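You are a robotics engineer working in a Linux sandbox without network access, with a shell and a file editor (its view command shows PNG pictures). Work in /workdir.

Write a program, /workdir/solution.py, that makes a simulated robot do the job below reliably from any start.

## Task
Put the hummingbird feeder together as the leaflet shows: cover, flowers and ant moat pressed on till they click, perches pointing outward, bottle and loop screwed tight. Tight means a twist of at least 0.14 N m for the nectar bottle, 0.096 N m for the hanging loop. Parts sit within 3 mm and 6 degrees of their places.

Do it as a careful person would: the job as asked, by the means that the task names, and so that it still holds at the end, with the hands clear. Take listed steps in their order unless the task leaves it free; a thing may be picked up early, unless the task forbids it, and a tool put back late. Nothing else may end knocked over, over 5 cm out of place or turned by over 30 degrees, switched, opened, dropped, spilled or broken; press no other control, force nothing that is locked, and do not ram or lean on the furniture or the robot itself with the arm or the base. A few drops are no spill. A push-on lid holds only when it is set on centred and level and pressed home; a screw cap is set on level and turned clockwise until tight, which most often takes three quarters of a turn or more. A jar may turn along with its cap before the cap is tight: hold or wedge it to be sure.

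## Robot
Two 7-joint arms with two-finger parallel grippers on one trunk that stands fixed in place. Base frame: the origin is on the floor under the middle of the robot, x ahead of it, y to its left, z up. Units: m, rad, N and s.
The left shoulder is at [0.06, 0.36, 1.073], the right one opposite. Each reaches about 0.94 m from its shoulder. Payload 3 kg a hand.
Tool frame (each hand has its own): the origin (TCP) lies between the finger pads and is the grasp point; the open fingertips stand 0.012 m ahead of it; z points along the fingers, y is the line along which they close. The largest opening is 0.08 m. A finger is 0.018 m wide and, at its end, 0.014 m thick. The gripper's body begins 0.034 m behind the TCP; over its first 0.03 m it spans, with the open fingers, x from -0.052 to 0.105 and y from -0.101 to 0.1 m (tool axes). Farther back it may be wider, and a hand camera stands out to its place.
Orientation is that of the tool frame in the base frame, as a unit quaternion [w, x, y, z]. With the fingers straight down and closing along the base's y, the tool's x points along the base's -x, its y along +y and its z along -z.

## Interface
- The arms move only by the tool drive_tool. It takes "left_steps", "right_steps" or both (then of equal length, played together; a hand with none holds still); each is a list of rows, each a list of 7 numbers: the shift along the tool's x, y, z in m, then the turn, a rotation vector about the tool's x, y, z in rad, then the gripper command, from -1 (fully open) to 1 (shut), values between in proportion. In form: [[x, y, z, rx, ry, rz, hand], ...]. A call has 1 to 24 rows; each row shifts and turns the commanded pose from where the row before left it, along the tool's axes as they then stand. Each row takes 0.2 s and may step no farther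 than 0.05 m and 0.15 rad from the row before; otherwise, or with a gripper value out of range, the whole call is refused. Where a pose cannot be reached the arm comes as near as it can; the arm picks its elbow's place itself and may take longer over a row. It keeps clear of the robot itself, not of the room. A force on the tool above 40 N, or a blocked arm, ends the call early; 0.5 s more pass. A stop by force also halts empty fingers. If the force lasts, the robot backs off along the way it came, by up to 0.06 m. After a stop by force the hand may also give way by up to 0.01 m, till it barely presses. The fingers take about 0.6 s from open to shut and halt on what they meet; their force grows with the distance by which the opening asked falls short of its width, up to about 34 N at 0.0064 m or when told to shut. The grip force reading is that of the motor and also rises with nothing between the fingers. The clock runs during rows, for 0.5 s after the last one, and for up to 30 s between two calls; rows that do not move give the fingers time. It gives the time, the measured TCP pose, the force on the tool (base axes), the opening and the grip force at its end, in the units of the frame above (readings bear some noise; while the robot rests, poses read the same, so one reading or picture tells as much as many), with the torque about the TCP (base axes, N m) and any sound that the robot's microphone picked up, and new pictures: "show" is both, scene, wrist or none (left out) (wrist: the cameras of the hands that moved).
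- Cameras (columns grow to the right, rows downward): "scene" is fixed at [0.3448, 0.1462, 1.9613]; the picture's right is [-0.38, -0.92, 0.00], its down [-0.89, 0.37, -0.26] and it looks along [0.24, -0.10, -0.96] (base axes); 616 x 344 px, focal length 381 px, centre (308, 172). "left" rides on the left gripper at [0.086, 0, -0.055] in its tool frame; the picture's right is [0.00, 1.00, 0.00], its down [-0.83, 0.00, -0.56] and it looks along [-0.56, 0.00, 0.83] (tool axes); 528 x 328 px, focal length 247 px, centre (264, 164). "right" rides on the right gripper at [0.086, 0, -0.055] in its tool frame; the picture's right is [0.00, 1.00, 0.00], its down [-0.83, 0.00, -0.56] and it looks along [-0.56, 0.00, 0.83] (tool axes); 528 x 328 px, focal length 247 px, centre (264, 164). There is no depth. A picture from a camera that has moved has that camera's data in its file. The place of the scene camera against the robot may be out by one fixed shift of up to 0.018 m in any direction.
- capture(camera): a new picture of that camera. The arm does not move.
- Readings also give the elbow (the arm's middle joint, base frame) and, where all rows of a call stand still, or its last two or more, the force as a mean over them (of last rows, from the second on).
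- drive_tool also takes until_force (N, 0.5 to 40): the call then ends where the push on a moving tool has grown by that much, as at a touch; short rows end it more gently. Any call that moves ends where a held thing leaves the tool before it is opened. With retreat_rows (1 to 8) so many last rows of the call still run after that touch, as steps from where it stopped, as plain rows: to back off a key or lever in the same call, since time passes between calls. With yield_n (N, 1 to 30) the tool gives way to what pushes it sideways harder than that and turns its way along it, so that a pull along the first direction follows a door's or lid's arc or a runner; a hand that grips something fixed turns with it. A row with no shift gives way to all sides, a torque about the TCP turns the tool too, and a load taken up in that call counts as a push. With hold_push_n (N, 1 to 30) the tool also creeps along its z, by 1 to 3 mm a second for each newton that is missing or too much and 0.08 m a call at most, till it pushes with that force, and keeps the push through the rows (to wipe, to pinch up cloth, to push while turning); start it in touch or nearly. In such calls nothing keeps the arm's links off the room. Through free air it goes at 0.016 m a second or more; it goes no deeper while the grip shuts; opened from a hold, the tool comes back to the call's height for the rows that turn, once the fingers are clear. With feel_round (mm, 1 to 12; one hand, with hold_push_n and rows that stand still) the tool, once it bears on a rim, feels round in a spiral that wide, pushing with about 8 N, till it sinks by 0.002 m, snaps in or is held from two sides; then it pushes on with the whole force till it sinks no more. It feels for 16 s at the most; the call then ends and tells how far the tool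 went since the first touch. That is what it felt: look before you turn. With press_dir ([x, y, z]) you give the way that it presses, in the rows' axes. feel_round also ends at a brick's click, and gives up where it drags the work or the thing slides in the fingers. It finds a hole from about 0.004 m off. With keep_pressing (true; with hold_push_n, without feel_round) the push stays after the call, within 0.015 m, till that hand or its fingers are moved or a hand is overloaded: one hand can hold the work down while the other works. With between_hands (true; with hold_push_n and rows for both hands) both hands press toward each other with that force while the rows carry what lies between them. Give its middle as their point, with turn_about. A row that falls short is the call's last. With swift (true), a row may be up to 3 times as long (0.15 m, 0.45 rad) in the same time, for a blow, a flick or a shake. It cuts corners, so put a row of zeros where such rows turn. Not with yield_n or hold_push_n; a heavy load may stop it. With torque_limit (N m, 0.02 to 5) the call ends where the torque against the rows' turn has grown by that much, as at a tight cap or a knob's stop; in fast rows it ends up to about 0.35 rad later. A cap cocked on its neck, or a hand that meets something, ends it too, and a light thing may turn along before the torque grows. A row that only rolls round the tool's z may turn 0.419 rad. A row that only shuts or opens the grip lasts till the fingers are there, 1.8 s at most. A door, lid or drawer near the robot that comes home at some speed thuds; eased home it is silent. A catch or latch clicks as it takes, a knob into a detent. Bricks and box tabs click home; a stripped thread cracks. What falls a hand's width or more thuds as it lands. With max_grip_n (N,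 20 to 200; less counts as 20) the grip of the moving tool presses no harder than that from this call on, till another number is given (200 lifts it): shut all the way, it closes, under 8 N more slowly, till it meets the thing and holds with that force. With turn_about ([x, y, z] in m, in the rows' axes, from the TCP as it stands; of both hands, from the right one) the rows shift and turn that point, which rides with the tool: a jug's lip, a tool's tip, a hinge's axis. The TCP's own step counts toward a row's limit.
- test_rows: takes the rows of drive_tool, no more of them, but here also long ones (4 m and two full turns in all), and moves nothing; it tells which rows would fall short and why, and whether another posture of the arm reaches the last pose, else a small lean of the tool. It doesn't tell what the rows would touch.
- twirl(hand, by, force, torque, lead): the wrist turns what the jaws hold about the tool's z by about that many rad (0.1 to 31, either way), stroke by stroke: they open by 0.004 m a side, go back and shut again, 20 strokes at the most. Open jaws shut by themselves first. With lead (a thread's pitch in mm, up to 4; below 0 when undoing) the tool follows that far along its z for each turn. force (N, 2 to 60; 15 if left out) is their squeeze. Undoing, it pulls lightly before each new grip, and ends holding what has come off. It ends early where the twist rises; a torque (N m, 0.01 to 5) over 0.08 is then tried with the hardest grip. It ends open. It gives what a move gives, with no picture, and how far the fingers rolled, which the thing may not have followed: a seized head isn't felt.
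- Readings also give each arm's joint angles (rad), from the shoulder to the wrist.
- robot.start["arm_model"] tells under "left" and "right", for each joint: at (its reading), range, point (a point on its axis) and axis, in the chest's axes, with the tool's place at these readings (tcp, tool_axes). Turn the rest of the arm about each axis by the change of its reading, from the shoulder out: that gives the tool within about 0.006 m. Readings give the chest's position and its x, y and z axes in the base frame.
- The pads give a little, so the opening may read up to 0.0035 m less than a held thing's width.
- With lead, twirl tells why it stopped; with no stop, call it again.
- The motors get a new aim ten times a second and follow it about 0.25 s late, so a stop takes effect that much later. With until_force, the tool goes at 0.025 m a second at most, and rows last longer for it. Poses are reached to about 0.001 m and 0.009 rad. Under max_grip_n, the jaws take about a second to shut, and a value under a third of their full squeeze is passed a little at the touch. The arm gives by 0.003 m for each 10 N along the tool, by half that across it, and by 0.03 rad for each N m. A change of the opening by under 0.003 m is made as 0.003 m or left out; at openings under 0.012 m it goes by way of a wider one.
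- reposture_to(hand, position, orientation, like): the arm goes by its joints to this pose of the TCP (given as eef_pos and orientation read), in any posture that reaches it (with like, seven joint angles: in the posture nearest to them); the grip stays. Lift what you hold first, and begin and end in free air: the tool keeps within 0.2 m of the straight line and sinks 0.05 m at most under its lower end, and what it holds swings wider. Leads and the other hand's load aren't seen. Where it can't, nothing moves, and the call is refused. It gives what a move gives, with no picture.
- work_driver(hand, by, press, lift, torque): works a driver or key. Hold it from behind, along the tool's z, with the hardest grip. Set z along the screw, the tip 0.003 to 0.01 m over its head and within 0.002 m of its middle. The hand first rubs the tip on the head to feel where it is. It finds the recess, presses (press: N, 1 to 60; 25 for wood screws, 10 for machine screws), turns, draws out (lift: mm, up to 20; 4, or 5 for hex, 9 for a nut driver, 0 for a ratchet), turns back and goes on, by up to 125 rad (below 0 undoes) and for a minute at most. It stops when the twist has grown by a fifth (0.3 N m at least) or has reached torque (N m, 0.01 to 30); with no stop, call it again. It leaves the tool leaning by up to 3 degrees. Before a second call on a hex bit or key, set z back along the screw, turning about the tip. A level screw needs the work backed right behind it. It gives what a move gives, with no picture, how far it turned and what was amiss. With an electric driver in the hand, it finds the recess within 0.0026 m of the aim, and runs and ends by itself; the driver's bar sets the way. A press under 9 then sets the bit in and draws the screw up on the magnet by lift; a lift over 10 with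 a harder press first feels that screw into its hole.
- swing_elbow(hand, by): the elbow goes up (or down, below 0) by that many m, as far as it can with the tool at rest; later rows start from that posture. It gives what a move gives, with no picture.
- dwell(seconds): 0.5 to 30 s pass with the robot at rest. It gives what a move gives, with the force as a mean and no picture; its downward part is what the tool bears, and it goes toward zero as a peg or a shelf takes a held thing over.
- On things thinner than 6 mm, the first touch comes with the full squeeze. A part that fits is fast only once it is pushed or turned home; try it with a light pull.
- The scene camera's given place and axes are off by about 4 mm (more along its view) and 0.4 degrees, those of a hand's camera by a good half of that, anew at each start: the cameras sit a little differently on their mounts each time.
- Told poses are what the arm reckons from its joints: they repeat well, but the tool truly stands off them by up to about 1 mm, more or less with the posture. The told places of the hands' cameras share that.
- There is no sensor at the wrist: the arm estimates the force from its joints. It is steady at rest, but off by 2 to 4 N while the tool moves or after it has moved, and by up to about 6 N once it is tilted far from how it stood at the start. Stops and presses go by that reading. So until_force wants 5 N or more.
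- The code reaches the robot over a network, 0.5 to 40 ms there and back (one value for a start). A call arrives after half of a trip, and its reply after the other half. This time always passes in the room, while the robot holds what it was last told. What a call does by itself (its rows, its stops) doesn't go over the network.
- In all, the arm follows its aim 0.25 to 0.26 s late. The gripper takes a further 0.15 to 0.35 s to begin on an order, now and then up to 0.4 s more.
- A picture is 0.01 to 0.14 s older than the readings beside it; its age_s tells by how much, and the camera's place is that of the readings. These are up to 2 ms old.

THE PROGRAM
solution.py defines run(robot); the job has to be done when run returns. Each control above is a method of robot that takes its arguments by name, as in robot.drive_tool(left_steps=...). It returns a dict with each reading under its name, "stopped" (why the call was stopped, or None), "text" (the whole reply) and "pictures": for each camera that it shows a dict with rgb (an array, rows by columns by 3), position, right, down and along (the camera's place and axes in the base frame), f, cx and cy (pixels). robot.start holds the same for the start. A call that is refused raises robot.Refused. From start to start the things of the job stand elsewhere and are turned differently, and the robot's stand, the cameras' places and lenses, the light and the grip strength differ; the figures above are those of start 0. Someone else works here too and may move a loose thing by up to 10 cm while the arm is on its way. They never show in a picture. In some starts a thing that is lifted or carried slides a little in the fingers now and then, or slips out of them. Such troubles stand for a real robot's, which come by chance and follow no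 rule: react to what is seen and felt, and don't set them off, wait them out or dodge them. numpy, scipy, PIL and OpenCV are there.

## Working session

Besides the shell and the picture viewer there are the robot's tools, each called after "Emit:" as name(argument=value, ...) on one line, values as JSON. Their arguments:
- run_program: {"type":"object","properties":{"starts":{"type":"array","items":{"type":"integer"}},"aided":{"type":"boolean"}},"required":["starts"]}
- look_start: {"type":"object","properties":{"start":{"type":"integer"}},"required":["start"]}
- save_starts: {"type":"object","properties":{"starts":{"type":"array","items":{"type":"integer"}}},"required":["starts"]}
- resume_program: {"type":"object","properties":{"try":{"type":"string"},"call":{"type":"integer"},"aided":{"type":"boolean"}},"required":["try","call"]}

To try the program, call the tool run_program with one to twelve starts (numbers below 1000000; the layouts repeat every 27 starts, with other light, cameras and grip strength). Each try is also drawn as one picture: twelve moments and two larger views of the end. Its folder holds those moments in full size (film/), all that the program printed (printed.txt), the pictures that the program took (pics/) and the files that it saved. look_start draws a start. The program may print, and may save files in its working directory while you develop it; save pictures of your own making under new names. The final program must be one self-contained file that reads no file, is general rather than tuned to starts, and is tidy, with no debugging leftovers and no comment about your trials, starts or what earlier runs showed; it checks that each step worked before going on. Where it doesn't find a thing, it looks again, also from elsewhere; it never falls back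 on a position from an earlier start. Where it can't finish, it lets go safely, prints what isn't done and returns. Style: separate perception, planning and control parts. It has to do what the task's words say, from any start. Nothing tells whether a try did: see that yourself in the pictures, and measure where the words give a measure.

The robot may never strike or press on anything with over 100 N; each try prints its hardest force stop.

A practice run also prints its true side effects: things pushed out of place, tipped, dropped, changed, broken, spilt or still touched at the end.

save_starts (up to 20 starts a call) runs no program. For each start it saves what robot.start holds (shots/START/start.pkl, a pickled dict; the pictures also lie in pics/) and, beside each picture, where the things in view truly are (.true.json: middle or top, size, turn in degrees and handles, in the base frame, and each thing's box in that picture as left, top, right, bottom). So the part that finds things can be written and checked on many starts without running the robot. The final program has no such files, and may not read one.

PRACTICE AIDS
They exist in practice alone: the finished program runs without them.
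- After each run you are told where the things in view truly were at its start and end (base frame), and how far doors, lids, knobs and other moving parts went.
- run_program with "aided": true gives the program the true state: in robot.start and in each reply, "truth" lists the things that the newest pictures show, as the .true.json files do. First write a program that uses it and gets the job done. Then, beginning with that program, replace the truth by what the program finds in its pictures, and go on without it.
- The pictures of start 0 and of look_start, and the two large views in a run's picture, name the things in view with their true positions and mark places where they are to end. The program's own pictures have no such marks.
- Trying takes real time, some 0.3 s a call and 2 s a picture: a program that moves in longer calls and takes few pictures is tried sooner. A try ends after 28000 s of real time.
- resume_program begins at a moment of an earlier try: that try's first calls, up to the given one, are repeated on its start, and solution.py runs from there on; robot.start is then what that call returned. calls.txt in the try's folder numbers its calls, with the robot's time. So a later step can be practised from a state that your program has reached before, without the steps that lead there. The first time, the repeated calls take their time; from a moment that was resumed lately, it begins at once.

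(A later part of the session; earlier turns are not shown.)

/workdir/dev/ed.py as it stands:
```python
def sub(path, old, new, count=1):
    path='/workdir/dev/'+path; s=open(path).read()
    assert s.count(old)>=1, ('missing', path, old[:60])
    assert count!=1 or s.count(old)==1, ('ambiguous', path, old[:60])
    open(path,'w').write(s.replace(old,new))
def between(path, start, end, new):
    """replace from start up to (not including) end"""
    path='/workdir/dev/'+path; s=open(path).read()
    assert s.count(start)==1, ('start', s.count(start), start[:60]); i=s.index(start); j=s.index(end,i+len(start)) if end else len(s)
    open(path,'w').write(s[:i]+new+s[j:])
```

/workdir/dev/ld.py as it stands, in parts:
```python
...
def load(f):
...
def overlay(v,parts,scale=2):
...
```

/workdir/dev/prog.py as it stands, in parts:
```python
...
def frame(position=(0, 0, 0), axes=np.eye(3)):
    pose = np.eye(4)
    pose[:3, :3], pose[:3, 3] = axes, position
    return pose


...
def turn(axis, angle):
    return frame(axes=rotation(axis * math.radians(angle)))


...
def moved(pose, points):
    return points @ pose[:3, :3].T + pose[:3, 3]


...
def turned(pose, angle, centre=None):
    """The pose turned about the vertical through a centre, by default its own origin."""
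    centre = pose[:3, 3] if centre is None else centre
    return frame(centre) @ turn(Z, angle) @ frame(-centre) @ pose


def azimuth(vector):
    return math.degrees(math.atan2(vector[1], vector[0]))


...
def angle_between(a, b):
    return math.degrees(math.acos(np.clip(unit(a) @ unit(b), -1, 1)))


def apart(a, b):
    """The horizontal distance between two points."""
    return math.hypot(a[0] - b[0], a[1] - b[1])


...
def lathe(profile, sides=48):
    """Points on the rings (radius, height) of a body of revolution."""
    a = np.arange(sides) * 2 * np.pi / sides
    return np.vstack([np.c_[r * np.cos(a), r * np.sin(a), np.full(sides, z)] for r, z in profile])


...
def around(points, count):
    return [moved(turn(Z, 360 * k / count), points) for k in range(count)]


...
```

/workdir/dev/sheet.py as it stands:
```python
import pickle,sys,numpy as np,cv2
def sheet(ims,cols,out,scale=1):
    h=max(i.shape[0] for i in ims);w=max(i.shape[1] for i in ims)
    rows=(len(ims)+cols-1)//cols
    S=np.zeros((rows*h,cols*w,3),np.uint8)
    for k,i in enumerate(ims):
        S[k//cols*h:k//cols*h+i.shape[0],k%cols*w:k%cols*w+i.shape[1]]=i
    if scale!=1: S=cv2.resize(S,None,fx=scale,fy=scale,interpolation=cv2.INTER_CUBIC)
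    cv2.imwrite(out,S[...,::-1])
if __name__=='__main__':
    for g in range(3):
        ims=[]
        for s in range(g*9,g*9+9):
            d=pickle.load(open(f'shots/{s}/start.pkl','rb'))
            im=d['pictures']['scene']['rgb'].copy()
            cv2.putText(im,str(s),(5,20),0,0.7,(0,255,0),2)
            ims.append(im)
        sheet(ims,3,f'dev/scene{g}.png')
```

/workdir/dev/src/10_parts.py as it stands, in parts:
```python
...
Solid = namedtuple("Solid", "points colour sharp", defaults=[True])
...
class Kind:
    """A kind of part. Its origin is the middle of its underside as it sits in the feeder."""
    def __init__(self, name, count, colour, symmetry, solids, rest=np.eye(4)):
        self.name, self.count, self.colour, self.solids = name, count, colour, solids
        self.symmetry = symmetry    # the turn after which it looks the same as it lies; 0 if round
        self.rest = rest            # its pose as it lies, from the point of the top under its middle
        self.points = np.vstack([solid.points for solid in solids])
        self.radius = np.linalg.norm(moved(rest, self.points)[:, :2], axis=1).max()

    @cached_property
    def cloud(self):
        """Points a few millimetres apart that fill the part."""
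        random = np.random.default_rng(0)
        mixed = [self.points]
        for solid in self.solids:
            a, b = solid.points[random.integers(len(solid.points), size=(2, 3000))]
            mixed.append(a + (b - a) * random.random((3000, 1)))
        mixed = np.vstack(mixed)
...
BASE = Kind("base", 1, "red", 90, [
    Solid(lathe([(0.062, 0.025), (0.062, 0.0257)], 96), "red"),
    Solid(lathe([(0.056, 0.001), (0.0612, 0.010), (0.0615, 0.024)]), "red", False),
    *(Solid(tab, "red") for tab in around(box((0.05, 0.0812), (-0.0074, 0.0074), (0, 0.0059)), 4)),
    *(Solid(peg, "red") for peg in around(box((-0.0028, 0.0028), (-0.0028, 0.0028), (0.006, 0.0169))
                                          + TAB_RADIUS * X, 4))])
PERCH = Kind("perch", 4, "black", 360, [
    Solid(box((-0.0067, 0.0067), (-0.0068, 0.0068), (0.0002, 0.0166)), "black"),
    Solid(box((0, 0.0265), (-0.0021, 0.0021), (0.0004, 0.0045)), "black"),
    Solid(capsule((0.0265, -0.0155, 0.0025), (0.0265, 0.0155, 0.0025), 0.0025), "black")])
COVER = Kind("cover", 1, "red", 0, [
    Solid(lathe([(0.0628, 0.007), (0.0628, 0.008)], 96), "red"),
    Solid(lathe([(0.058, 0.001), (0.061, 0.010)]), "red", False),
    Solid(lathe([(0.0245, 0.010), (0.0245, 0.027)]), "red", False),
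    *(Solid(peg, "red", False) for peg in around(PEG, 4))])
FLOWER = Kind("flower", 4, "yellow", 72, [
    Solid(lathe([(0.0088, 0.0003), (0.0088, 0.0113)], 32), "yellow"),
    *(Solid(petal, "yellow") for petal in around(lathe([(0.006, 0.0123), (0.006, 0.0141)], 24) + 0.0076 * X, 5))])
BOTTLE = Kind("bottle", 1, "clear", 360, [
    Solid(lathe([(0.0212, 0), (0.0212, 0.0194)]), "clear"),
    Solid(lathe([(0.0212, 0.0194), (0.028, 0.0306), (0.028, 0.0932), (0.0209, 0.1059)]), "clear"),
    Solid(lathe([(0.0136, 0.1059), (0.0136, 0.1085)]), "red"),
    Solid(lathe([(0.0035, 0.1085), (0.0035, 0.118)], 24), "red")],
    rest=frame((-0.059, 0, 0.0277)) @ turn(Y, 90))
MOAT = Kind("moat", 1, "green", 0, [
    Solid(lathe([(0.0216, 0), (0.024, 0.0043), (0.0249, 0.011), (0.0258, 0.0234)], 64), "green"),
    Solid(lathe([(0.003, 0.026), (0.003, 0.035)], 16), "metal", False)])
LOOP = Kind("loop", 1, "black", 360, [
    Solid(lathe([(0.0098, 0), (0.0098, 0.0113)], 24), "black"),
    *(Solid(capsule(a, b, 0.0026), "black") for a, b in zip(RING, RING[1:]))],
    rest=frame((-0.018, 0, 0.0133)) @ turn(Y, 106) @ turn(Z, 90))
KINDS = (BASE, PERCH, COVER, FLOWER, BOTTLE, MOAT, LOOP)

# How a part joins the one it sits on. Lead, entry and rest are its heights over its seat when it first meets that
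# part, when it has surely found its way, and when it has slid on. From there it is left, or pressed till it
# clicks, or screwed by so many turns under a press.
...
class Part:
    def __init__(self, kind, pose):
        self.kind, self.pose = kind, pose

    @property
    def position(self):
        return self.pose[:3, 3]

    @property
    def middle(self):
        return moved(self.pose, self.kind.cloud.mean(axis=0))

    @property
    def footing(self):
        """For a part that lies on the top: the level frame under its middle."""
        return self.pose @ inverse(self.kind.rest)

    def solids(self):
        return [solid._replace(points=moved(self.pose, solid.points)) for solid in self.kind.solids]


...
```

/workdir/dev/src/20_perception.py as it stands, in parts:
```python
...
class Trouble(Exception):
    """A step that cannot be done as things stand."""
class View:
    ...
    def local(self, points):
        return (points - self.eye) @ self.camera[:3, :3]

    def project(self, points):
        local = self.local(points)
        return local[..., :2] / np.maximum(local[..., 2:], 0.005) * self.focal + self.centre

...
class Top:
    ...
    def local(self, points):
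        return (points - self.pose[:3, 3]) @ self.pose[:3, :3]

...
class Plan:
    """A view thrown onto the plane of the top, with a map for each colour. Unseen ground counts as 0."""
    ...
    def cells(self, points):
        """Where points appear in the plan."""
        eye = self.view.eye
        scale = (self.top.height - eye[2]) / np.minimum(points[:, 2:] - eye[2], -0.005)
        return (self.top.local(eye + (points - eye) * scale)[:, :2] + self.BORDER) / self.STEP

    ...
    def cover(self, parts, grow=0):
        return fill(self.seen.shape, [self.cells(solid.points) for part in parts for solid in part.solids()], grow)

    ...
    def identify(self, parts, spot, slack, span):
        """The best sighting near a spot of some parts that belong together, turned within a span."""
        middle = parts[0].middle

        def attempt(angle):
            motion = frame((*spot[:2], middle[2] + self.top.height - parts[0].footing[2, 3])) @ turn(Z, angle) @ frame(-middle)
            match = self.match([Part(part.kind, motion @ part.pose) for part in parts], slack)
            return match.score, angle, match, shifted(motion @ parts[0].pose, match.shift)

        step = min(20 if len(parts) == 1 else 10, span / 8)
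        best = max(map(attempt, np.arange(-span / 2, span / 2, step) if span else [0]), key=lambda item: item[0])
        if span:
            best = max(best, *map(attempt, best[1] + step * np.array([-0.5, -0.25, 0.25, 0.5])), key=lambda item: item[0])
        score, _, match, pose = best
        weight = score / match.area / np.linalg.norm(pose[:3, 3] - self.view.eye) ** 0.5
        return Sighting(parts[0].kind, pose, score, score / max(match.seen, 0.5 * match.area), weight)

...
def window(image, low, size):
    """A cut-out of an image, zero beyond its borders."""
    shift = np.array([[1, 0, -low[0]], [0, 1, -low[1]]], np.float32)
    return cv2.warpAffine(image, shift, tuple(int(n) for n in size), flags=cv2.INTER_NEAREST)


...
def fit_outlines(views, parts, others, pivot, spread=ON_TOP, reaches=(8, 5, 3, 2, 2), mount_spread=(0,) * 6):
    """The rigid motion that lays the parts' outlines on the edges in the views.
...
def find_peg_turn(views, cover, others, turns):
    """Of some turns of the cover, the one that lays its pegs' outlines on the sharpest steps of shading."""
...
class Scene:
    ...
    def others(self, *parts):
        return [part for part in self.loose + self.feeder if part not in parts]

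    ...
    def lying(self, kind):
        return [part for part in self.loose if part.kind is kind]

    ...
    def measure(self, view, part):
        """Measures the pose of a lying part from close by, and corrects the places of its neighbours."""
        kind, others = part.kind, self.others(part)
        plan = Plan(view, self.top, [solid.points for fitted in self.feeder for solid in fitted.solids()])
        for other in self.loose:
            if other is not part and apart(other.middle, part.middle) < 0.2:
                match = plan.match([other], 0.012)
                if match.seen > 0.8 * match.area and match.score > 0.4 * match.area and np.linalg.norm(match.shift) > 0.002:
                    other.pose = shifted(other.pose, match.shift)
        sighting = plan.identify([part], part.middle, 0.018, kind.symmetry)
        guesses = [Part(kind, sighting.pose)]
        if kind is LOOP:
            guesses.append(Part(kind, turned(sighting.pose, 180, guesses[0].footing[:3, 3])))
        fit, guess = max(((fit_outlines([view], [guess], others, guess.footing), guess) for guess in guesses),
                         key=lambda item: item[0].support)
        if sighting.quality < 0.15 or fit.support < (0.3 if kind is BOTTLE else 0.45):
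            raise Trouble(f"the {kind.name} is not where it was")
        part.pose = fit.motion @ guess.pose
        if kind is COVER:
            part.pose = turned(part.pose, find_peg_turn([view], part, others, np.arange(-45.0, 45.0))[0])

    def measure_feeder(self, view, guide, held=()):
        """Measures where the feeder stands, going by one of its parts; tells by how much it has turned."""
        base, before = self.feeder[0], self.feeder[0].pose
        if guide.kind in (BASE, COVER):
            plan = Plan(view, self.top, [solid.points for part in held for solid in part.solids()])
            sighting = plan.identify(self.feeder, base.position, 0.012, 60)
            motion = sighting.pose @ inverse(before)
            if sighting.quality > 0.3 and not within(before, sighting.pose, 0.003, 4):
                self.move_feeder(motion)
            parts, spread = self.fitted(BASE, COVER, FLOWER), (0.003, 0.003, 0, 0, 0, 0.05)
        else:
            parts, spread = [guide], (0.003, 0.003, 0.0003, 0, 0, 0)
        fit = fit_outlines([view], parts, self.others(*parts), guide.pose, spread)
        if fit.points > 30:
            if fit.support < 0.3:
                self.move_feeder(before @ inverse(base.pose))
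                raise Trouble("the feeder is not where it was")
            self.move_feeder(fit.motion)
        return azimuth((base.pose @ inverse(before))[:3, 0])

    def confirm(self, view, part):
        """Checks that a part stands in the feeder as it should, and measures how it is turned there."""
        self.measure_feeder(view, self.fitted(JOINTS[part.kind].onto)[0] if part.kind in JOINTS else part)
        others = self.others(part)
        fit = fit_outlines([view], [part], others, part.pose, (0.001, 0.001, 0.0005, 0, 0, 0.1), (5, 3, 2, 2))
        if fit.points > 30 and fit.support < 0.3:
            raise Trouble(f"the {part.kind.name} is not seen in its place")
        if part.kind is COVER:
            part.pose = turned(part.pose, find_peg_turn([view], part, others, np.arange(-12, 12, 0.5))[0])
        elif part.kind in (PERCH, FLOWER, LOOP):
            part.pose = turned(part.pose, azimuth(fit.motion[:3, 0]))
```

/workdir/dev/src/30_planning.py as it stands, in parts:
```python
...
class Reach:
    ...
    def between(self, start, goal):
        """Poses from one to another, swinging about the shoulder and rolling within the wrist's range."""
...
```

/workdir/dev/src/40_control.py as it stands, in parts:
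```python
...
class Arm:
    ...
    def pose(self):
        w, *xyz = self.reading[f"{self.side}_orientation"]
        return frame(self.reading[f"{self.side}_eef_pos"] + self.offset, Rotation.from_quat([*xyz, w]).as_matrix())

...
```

```bash
cd /workdir/dev; grep -hE "DROP|skip|text" ../runs/029_start*/log.txt | cut -c1-150
```

```text
[31] DROP moat h 0.077 ([0.839, -0.242, 0.902], 0, -53.0, 'moved 0.004')
[47] DROP flower h 0.059 ([0.628, 0.238, 0.892], 0, -173.0, 'moved 0.001')
[60] DROP flower h 0.069 None
[75] DROP flower h 0.050 None
[90] DROP flower h 0.047 None
[105] DROP perch h 0.064 None
[120] DROP perch h 0.071 None
[136] DROP perch h 0.074 None
[149]    text ['heard: thud']
[151] DROP perch h 0.082 None
[166] DROP cover h 0.056 None
[28] DROP loop h 0.074 ([0.813, -0.133, 0.893], 102, -159.0, 'moved 0.031')
[44] DROP flower h 0.075 ([0.744, -0.101, 0.892], 0, 137.0, 'moved 0.001')
[61] DROP flower h 0.077 ([0.656, 0.311, 0.892], 180, 4.0, 'moved 0.010')
[76] DROP flower h 0.081 ([0.676, 0.287, 0.892], 180, 74.0, 'moved 0.047')
[91] DROP flower h 0.078 ([0.722, 0.395, 0.892], 0, 59.0, 'moved 0.034')
[108] DROP perch h 0.064 ([0.65, -0.137, 0.893], 0, 163.0, 'moved 0.020')
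[124] DROP perch h 0.061 ([0.668, 0.182, 0.893], 0, -51.0, 'moved 0.012')
[139] DROP perch h 0.089 ([0.583, 0.253, 0.893], 0, -69.0, 'moved 0.038')
[154] DROP perch h 0.054 ([0.62, 0.397, 0.893], 0, -117.0, 'moved 0.011')
[168]    text ['heard: thud']
[170] DROP cover h 0.085 ([0.66, 0.033, 0.898], 0, -65.0, 'moved 0.005')
[31] DROP bottle h 0.079 ([0.813, -0.485, 0.913], 90, 177.0, 'moved 0.010')
[46] DROP moat h 0.073 ([0.675, -0.364, 0.902], 0, -158.0, 'moved 0.006')
[57] skip the fingers missed the flower
[74] DROP flower h 0.062 ([0.656, 0.13, 0.892], 0, 19.0, 'moved 0.008')
[89] DROP flower h 0.075 ([0.665, 0.043, 0.895], 73, -78.0, 'moved 0.053')
[104] DROP flower h 0.062 ([0.65, 0.281, 0.892], 0, -80.0, 'moved 0.018')
[119] DROP perch h 0.069 ([0.708, 0.08, 0.893], 0, 136.0, 'moved 0.023')
[132]    text ['heard: thud']
[134] DROP perch h 0.086 ([0.638, 0.206, 0.893], 0, 129.0, 'moved 0.010')
[149] DROP perch h 0.059 ([0.739, 0.22, 0.893], 0, -167.0, 'moved 0.037')
[165] DROP perch h 0.076 ([0.598, -0.313, 0.893], 0, -60.0, 'moved 0.010')
[180] DROP cover h 0.048 ([0.656, -0.101, 0.898], 0, 87.0, 'moved 0.046')
[32] DROP moat h 0.045 ([0.702, -0.132, 0.902], 0, -5.0, 'moved 0.009')
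[48] DROP flower h 0.073 ([0.644, 0.22, 0.892], 0, 132.0, 'moved 0.026')
[63] DROP flower h 0.042 ([0.697, 0.199, 0.892], 0, 169.0, 'moved 0.016')
[66] skip the flower is not where it was
[83] DROP flower h 0.088 ([0.627, 0.334, 0.895], 73, -65.0, 'moved 0.036')
[98] DROP perch h 0.078 ([0.763, 0.247, 0.893], 0, -46.0, 'moved 0.010')
[113] DROP perch h 0.048 ([0.66, 0.469, 0.893], 0, -79.0, 'moved 0.031')
[128] DROP perch h 0.046 ([0.749, 0.362, 0.893], 0, -10.0, 'moved 0.006')
[143] DROP cover h 0.076 ([0.714, 0.082, 0.898], 0, -64.0, 'moved 0.012')
```

```bash
cd /workdir/dev; grep -ho '"tilt": [0-9]*' ../shots/*/pics/*.true.json | sort | uniq -c; cat > v1.py <<'EOF'
from ld import *
ims=[]
for run,n in (('029_start2',61),('029_start2',76),('029_start2',91),('029_start3',89),('029_start4',83),('029_start2',44)):
    o,t=load(f'/workdir/runs/{run}/d{n:04d}_drop.pkl'); v=o[1]; c=v.project(o[2].middle).astype(int)
    ims.append(cv2.resize(window(v.rgb,c-40,(80,80)),(320,320),interpolation=cv2.INTER_CUBIC))
o,t=load(glob.glob('/workdir/runs/029_start1/d0*_stock.pkl')[0]); 
f=sorted(glob.glob('/workdir/runs/029_start1/d0*_stock.pkl'))[-1]; o,t=load(f); print(len(t))
ims+=[cv2.resize(v.rgb,(320,200)) for v in o[1:3]]
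ims=[np.pad(i,((0,320-len(i)),(0,0),(0,0))) for i in ims]
sheet(ims,4,'/workdir/dev/a.png')
EOF
python v1.py
```

```text
    963 "tilt": 0
      9 "tilt": 102
     72 "tilt": 106
     81 "tilt": 90
0
```

View /workdir/dev/a.png

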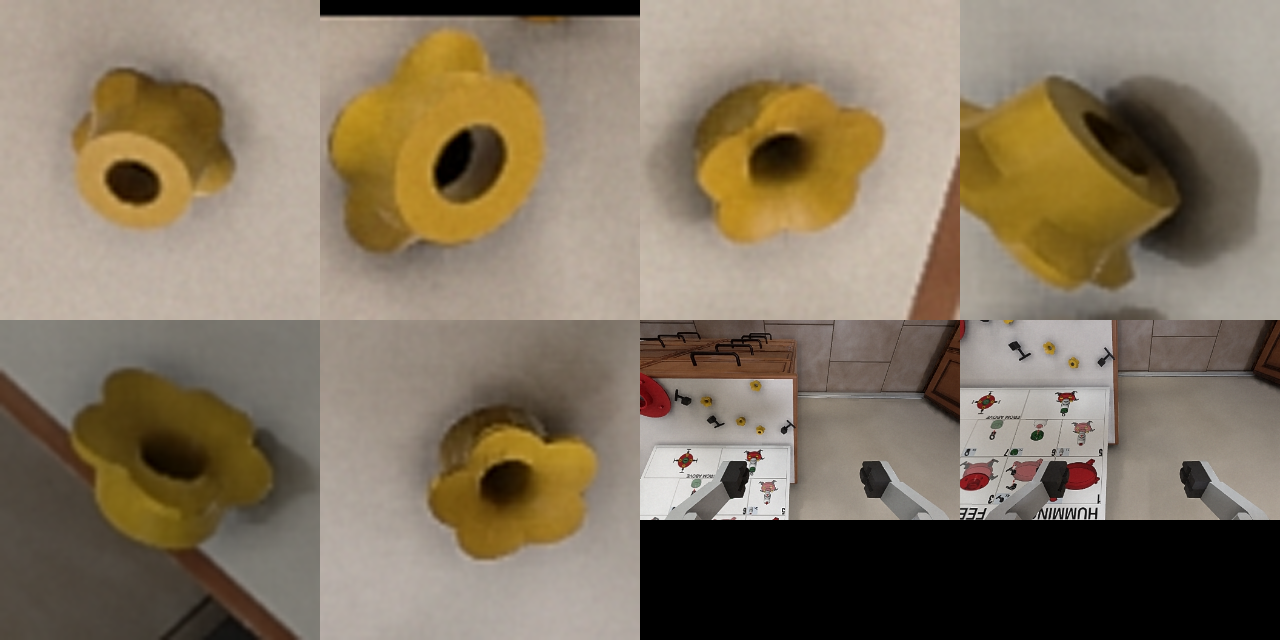

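```bash
cd /workdir/dev; python - <<'EOF'
from ed import *
A,P,L,C,J='src/10_parts.py','src/20_perception.py','src/30_planning.py','src/40_control.py','src/50_job.py'
sub(A,'''        self.radius = np.linalg.norm(moved(rest, self.points)[:, :2], axis=1).max()
''','''        self.radius = np.linalg.norm(moved(rest, self.points)[:, :2], axis=1).max()
        self.proper, self.variants = self, [self]

    def fallen(self, symmetry, rest):
        """The same kind of part as it may come to lie after a fall."""
        variant = Kind(self.name, 0, self.colour, symmetry, self.solids, rest)
        variant.proper, variant.variants = self, self.variants
        self.variants.append(variant)
        return variant
''')
sub(A,'''KINDS = (BASE, PERCH, COVER, FLOWER, BOTTLE, MOAT, LOOP)
''','''KINDS = (BASE, PERCH, COVER, FLOWER, BOTTLE, MOAT, LOOP)
TIPPED_FLOWER = FLOWER.fallen(360, frame((-0.0067, 0, 0.0083)) @ turn(Y, 73) @ turn(Z, 36))
UPTURNED_FLOWER = FLOWER.fallen(72, frame(0.0141 * Z) @ turn(X, 180))
''')
sub(A,'''    def solids(self):
''','''    @property
    def spot(self):
        """For a part that lies on the top: the point under the middle of its bulk."""
        return np.append(self.middle[:2], self.footing[2, 3])

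    def solids(self):
''')
sub(P,"motion = frame((*spot[:2], middle[2] + self.top.height - parts[0].footing[2, 3])) @ turn(Z, angle) @ frame(-middle)","motion = frame(spot) @ turn(Z, angle) @ frame(-origin)")
sub(P,"        middle = parts[0].middle\n","        origin = parts[0].spot\n")
sub(P,"return [part for part in self.loose if part.kind is kind]","return [part for part in self.loose if part.kind.proper is kind]")
between(P,'        sighting = plan.identify([part], part.middle','    def measure_feeder','''        best = self.match_closely(plan, part, part.spot, others)
        if best[0] < 0.85:
            rivals = [self.match_closely(plan, Part(kind, kind.rest), part.spot, others)
                      for kind in part.kind.variants if kind is not part.kind]
            best = max([best, *rivals], key=lambda item: item[0])
        support, found = best
        if support < (0.3 if part.kind is BOTTLE else 0.45):
            raise Trouble(f"the {part.kind.name} is not where it was")
        part.kind, part.pose = found.kind, found.pose
        if part.kind is COVER:
            part.pose = turned(part.pose, find_peg_turn([view], part, others, np.arange(-45.0, 45.0))[0])

    @staticmethod
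    def match_closely(plan, model, spot, others):
        """A part like the model that lies near a spot, after the share of its outline that the view supports."""
        kind = model.kind
        sighting = plan.identify([model], spot, 0.018, kind.symmetry)
        first, matches = Part(kind, sighting.pose), []
        for angle in {LOOP: (0, 180), TIPPED_FLOWER: range(0, 360, 30)}.get(kind, (0,)):
            guess = Part(kind, turned(first.pose, angle, first.footing[:3, 3]))
            fit = fit_outlines([plan.view], [guess], others, guess.footing)
            matches.append((fit.support * (sighting.quality > 0.15), Part(kind, fit.motion @ guess.pose)))
        return max(matches, key=lambda item: item[0])

''')
sub(P,'''        kind, others = part.kind, self.others(part)
        plan = Plan(view''','''        others = self.others(part)
        plan = Plan(view''')
EOF
python build.py; cat > v2.py <<'EOF'
from ld import *
def truth_of(part,truth):
    T=[t for t in truth if 'flower' in t['name']]
    return min(T,key=lambda t:apart(t['centre'],part.middle)) if T else None
for f in sorted(glob.glob('/workdir/runs/029*/d*_drop.pkl'))+sorted(glob.glob('/workdir/runs/02[69]*/d*_measure.pkl')):
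    o,t=load(f); sc,v,p=o
    if p.kind is not FLOWER: continue
    tr=truth_of(p,t); plan=Plan(v,sc.top); r=[sc.match_closely(plan,Part(k,k.rest),p.spot,sc.others(p)) for k in FLOWER.variants]
    b=max(r,key=lambda x:x[0])[1]
    print(f[14:30],f[-11:-7],tr and tr['tilt'],' '.join('%.2f'%x[0] for x in r),tr and ((moved(b.pose,0.007*Z)-tr['centre'])*1e3).round(1), 'az %.0f'%azimuth(b.pose[:3,2]) if b.kind is TIPPED_FLOWER else '', tr and tr['yaw'])
EOF
OMP_NUM_THREADS=1 python v2.py
```

```text
029_start1/d0047 47_d 0 0.94 0.34 0.39 [ 2.2 -4.  -1. ]  -173.0
029_start2/d0044 44_d 0 0.81 0.43 0.35 [ 2.4 -2.6 -1. ]  137.0
029_start2/d0061 61_d 180 0.38 0.58 1.00 [-0.6  3.7 -0.9]  4.0
029_start2/d0076 76_d 180 0.40 0.55 1.00 [-2.1 -3.4 -0.9]  74.0
029_start2/d0091 91_d 0 1.00 0.44 0.36 [-2.  -4.9 -1. ]  59.0
029_start3/d0074 74_d 0 0.76 0.52 0.24 [-4.2  3.2 -1. ]  19.0
029_start3/d0089 89_d 73 0.27 0.33 0.31 [-7.8  3.2 -0.7] az 12 -78.0
029_start3/d0104 04_d 0 0.46 0.39 0.30 [-4.3  4.5 -1. ]  -80.0
029_start4/d0048 48_d 0 0.76 0.42 0.36 [ 3.6 -0.3  3. ]  132.0
029_start4/d0063 63_d 0 0.80 0.37 0.22 [ 3.8 -0.6  3. ]  169.0
029_start4/d0083 83_d 73 0.43 0.58 0.41 [2.4 1.4 3.3] az 28 -65.0
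026_start1/d0323 meas 0 0.95 0.52 0.40 [-0.5  0.3  1. ]  -175.0
026_start1/d0345 meas 0 0.88 0.49 0.49 [-0.3 -0.6  1. ]  -71.0
026_start1/d0366 meas 0 0.98 0.49 0.57 [ 0.  -0.6  1. ]  42.0
026_start1/d0395 meas 0 1.00 0.51 0.35 [-1.2 -0.4  1. ]  -80.0
026_start1/d0397 meas 0 0.98 0.52 0.28 [-1.3 -0.2  1. ]  -80.0
026_start2/d0053 meas 0 0.94 0.48 0.37 [ 0.8  0.4 -1. ]  135.0
026_start2/d0069 meas 0 0.91 0.50 0.38 [ 0.4 -0.7 -1. ]  162.0
026_start2/d0302 meas 0 0.98 0.44 0.46 [ 0.7 -0.5 -1. ]  162.0
026_start2/d0325 meas 0 0.96 0.47 0.55 [-0.4 -1.3 -1. ]  1.0
026_start2/d0346 meas 0 1.00 0.47 0.41 [-0.8 -0.8 -1. ]  63.0
026_start2/d0368 meas 0 1.00 0.49 0.33 [ 0.2 -1.8 -1. ]  50.0
026_start3/d0219 meas 0 1.00 0.51 0.48 [ 0.5 -0.8 -1. ]  168.0
026_start3/d0241 meas 0 0.97 0.52 0.46 [ 0.3 -0.6 -1. ]  -34.0
026_start3/d0263 meas 0 0.93 0.49 0.67 [ 0.3 -1.6 -1. ]  19.0
026_start4/d0243 meas 0 0.88 0.50 0.35 [ 0.7 -1.   3. ]  130.0
026_start4/d0263 meas 0 0.90 0.45 0.48 [ 0.9 -0.   3. ]  -121.0
026_start4/d0285 meas 0 0.97 0.48 0.37 [ 0.3 -0.5  3. ]  170.0
026_start4/d0307 meas 0 1.00 0.47 0.53 [ 0.8 -1.1  3. ]  88.0
029_start1/d0035 meas 0 0.98 0.52 0.45 [ 2.5 -2.  -1. ]  -175.0
029_start1/d0050 meas 0 0.96 0.52 0.28 [ 0.9  3.1 -1. ]  -80.0
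029_start1/d0063 meas None 0.99 0.50 0.47 None  None
029_start1/d0078 meas None 0.99 0.48 0.46 None  None
029_start2/d0032 meas 0 0.90 0.53 0.44 [ 2.7 -1.  -1. ]  135.0
029_start2/d0049 meas 0 0.87 0.43 0.47 [-0.8  3.4 -1. ]  1.0
029_start2/d0064 meas 0 1.00 0.53 0.40 [-2.9 -5.3 -1. ]  50.0
029_start2/d0079 meas 0 1.00 0.52 0.44 [-1.5 -5.2 -1. ]  63.0
029_start3/d0051 meas 0 0.99 0.45 0.47 [-3.2  0.5 -1. ]  168.0
029_start3/d0062 meas 0 0.91 0.47 0.46 [-3.  0. -1.]  19.0
029_start3/d0077 meas 0 0.99 0.47 0.46 [-2.9  0.2 -1. ]  -34.0
029_start3/d0092 meas 0 0.84 0.42 0.46 [-3.6  0.1 -1. ]  -79.0
029_start4/d0036 meas 0 0.88 0.45 0.47 [ 4.3 -1.   3. ]  130.0
029_start4/d0051 meas 0 0.91 0.50 0.45 [ 4.7 -0.7  3. ]  -121.0
029_start4/d0066 meas 0 0.00 0.00 0.00 [ 13.1 -63.4   3. ]  88.0
029_start4/d0071 meas 0 1.00 0.48 0.45 [3.5 0.6 3. ]  88.0
```

```bash
cd /workdir/dev; cat > v3.py <<'EOF'
from ld import *
ims=[]
def zoom(v,p,half=45):
    c=v.project(p.middle); im=overlay(v,[p],4); return cv2.resize(window(im,((c-half)*4).astype(int),(8*half,8*half)),(330,330))
for run,n,k in (('029_start3',89,TIPPED_FLOWER),('029_start4',83,TIPPED_FLOWER),('029_start3',104,FLOWER),('029_start3',74,FLOWER)):
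    (sc,v,p),t=load(f'/workdir/runs/{run}/d{n:04d}_drop.pkl'); plan=Plan(v,sc.top)
    s,b=sc.match_closely(plan,Part(k,k.rest),p.spot,sc.others(p)); ims.append(zoom(v,b)); print(s)
    if k is TIPPED_FLOWER:
        best=[]
        for spin in range(0,72,9):
          for da in (0,-20,20):
            q=Part(k,turned(b.pose,da,b.spot)@turn(Z,spin)); f=fit_outlines([v],[q],sc.others(p),q.pose,(0.003,0.003,0.003,0.2,0.2,0.2),(8,5,3,2,2,2)); best.append((f.support,spin,Part(k,f.motion@q.pose)))
        s,spin,q=max(best,key=lambda x:x[0]); print(s,spin,'tilt',angle_between(q.pose[:3,2],Z),'down dir',azimuth(-q.pose[2,:3])%72,q.middle[2]-sc.top.height); ims.append(zoom(v,q))
sheet(ims,3,'/workdir/dev/a.png')
EOF
OMP_NUM_THREADS=1 python v3.py
```

```text
0.3333333333333333
0.408 18 tilt 70.08171818867032 down dir 25.219678214223592 0.011012051608414897
0.5841584158415841
0.9411764705882353 0 tilt 72.03188572648098 down dir 14.234562355849356 0.011203794971393677
0.4634146341463415
0.7592592592592593
```

View /workdir/dev/a.png

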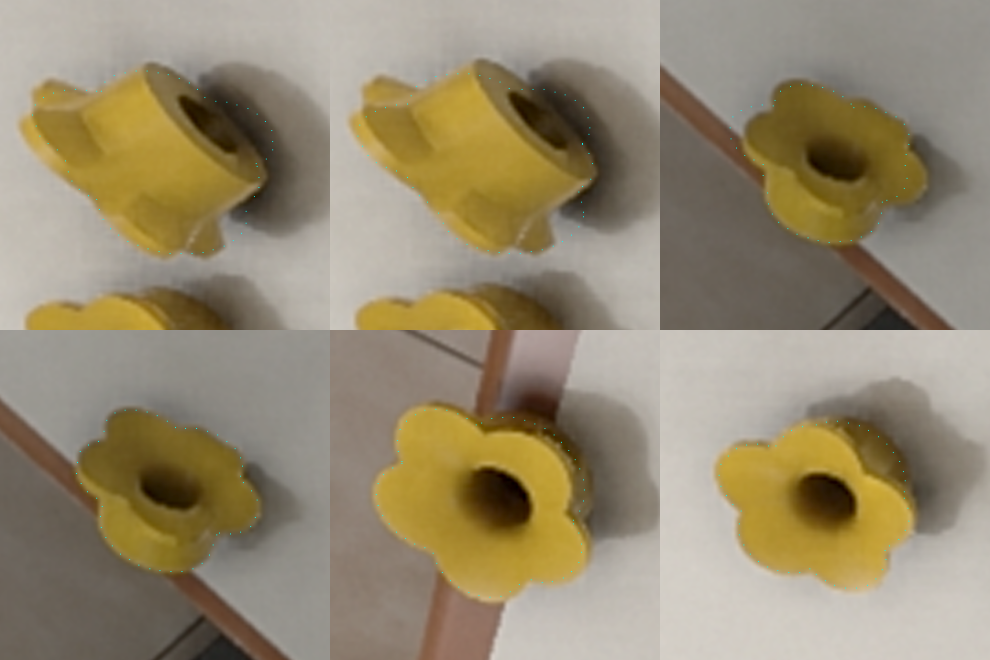

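```bash
cd /workdir/dev; cat > v4.py <<'EOF'
from ld import *
(sc,v,p),t=load('/workdir/runs/029_start3/d0089_drop.pkl'); plan=Plan(v,sc.top); k=TIPPED_FLOWER
s=plan.identify([Part(k,k.rest)],p.spot,0.018,360); q=Part(k,s.pose); print(s.quality,(q.middle-p.middle)*1e3,azimuth(q.pose[:3,2]), v.project(q.middle), v.local(q.middle))
c=plan.cells(q.middle[None])[0].astype(int); m=window(plan.maps['yellow'],c-25,(50,50)); cov=window(plan.cover([q]).astype(np.float32),c-25,(50,50))
im=cv2.resize(np.dstack([(m+1)*127,cov*255,(m+1)*127]).astype(np.uint8),(656,656),interpolation=cv2.INTER_NEAREST)
sheet([overlay(v,[q]),np.pad(im,((0,0),(0,400),(0,0)))],2,'/workdir/dev/a.png',0.6)
EOF
OMP_NUM_THREADS=1 python v4.py
```

```text
0.8150520656419837 [-8.25958871  5.50618919  2.23943391] 0.0 [63.33555425 76.74554906] [-0.10554077 -0.04574305  0.13013032]
```

View /workdir/dev/a.png

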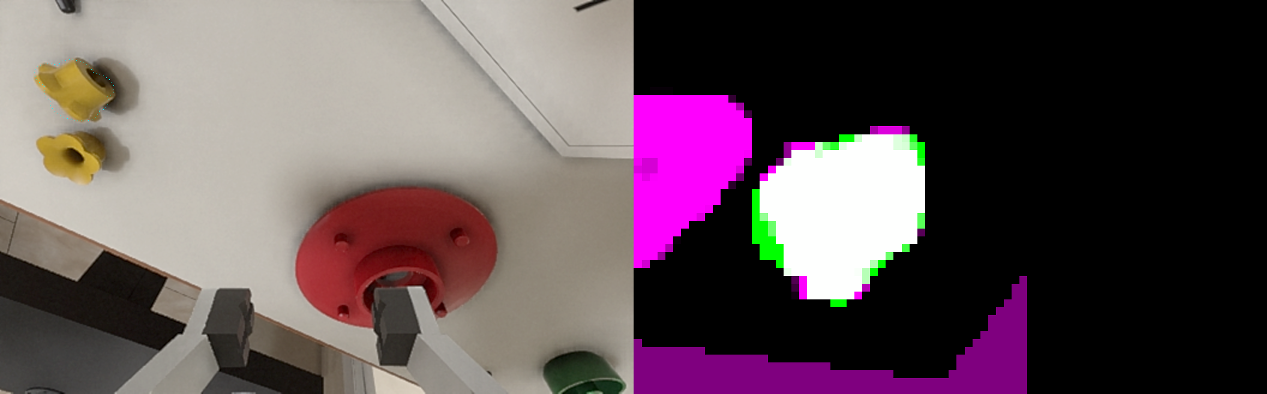

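```bash
cd /workdir/dev; cat > v5.py <<'EOF'
from ld import *
from scipy.optimize import minimize
def model(z0,r0,c0,zl,rp=0.006,cp=0.0076,rs=0.0088,zt=0.0141):
    petal=np.vstack([lathe([(rp,zl),(rp,zt)],24)+cp*X,lathe([(r0,z0)],12)+c0*X])
    return [Solid(lathe([(rs,0.0003),(rs,0.0113)],32),'yellow'),*(Solid(p,'yellow') for p in around(petal,5))]
cases=[]
for run,n,k in (('029_start3',89,TIPPED_FLOWER),('029_start4',83,TIPPED_FLOWER),('029_start2',61,UPTURNED_FLOWER),('029_start2',76,UPTURNED_FLOWER),('029_start2',91,FLOWER),('029_start4',63,FLOWER),('029_start3',74,FLOWER)):
    (sc,v,p),t=load(f'/workdir/runs/{run}/d{n:04d}_drop.pkl'); plan=Plan(v,sc.top); cases.append((v,k,Part(k,plan.identify([Part(k,k.rest)],p.spot,0.018,k.symmetry).pose)))
def best(v,k,first):
    out=[]
    for a in range(0,360,30) if k is TIPPED_FLOWER else [0]:
        for spin in (0,24,48):
            q=Part(k,turned(first.pose,a,first.spot)@turn(Z,spin)); piv=frame(q.middle)@turn(Z,azimuth(q.pose[:3,2]))
            f=fit_outlines([v],[q],[],piv,(0.01,0.01,0.002,0.4 if k is TIPPED_FLOWER else 0.01,0.03,0.3),(8,5,3,2,2)); out.append((f.support,Part(k,f.motion@q.pose)))
    return max(out,key=lambda x:x[0])
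def zoom(v,p,half=40):
    c=v.project(p.middle); im=overlay(v,[p],4); return cv2.resize(window(cv2.dilate(im,np.ones((2,2))),((c-half)*4).astype(int),(8*half,8*half)),(330,330))
ims=[]
for par in ((0.0123,0.001,0.0076,0.0123),(0.008,0.004,0.0048,0.0125),(0.006,0.004,0.0048,0.013),(0.007,0.005,0.004,0.0132)):
    for k in FLOWER.variants: k.solids=model(*par)
    r=[best(*c) for c in cases]; print(par,' '.join('%.2f'%x[0] for x in r),[round(azimuth(x[1].pose[:3,2])) for x in r[:2]])
    ims+=[zoom(c[0],x[1]) for c,x in zip(cases[:1]+cases[3:4],r[:1]+r[3:4])]
sheet(ims,4,'/workdir/dev/a.png')
EOF
OMP_NUM_THREADS=1 python v5.py
```

```text
(0.0123, 0.001, 0.0076, 0.0123) 0.74 0.93 1.00 1.00 1.00 0.81 0.85 [156, 18]
(0.008, 0.004, 0.0048, 0.0125) 0.75 0.92 0.99 1.00 1.00 0.80 0.85 [156, 18]
(0.006, 0.004, 0.0048, 0.013) 0.74 0.88 1.00 0.99 0.99 0.80 0.84 [156, 17]
(0.007, 0.005, 0.004, 0.0132) 0.73 0.89 0.97 0.98 0.97 0.80 0.84 [156, 17]
```

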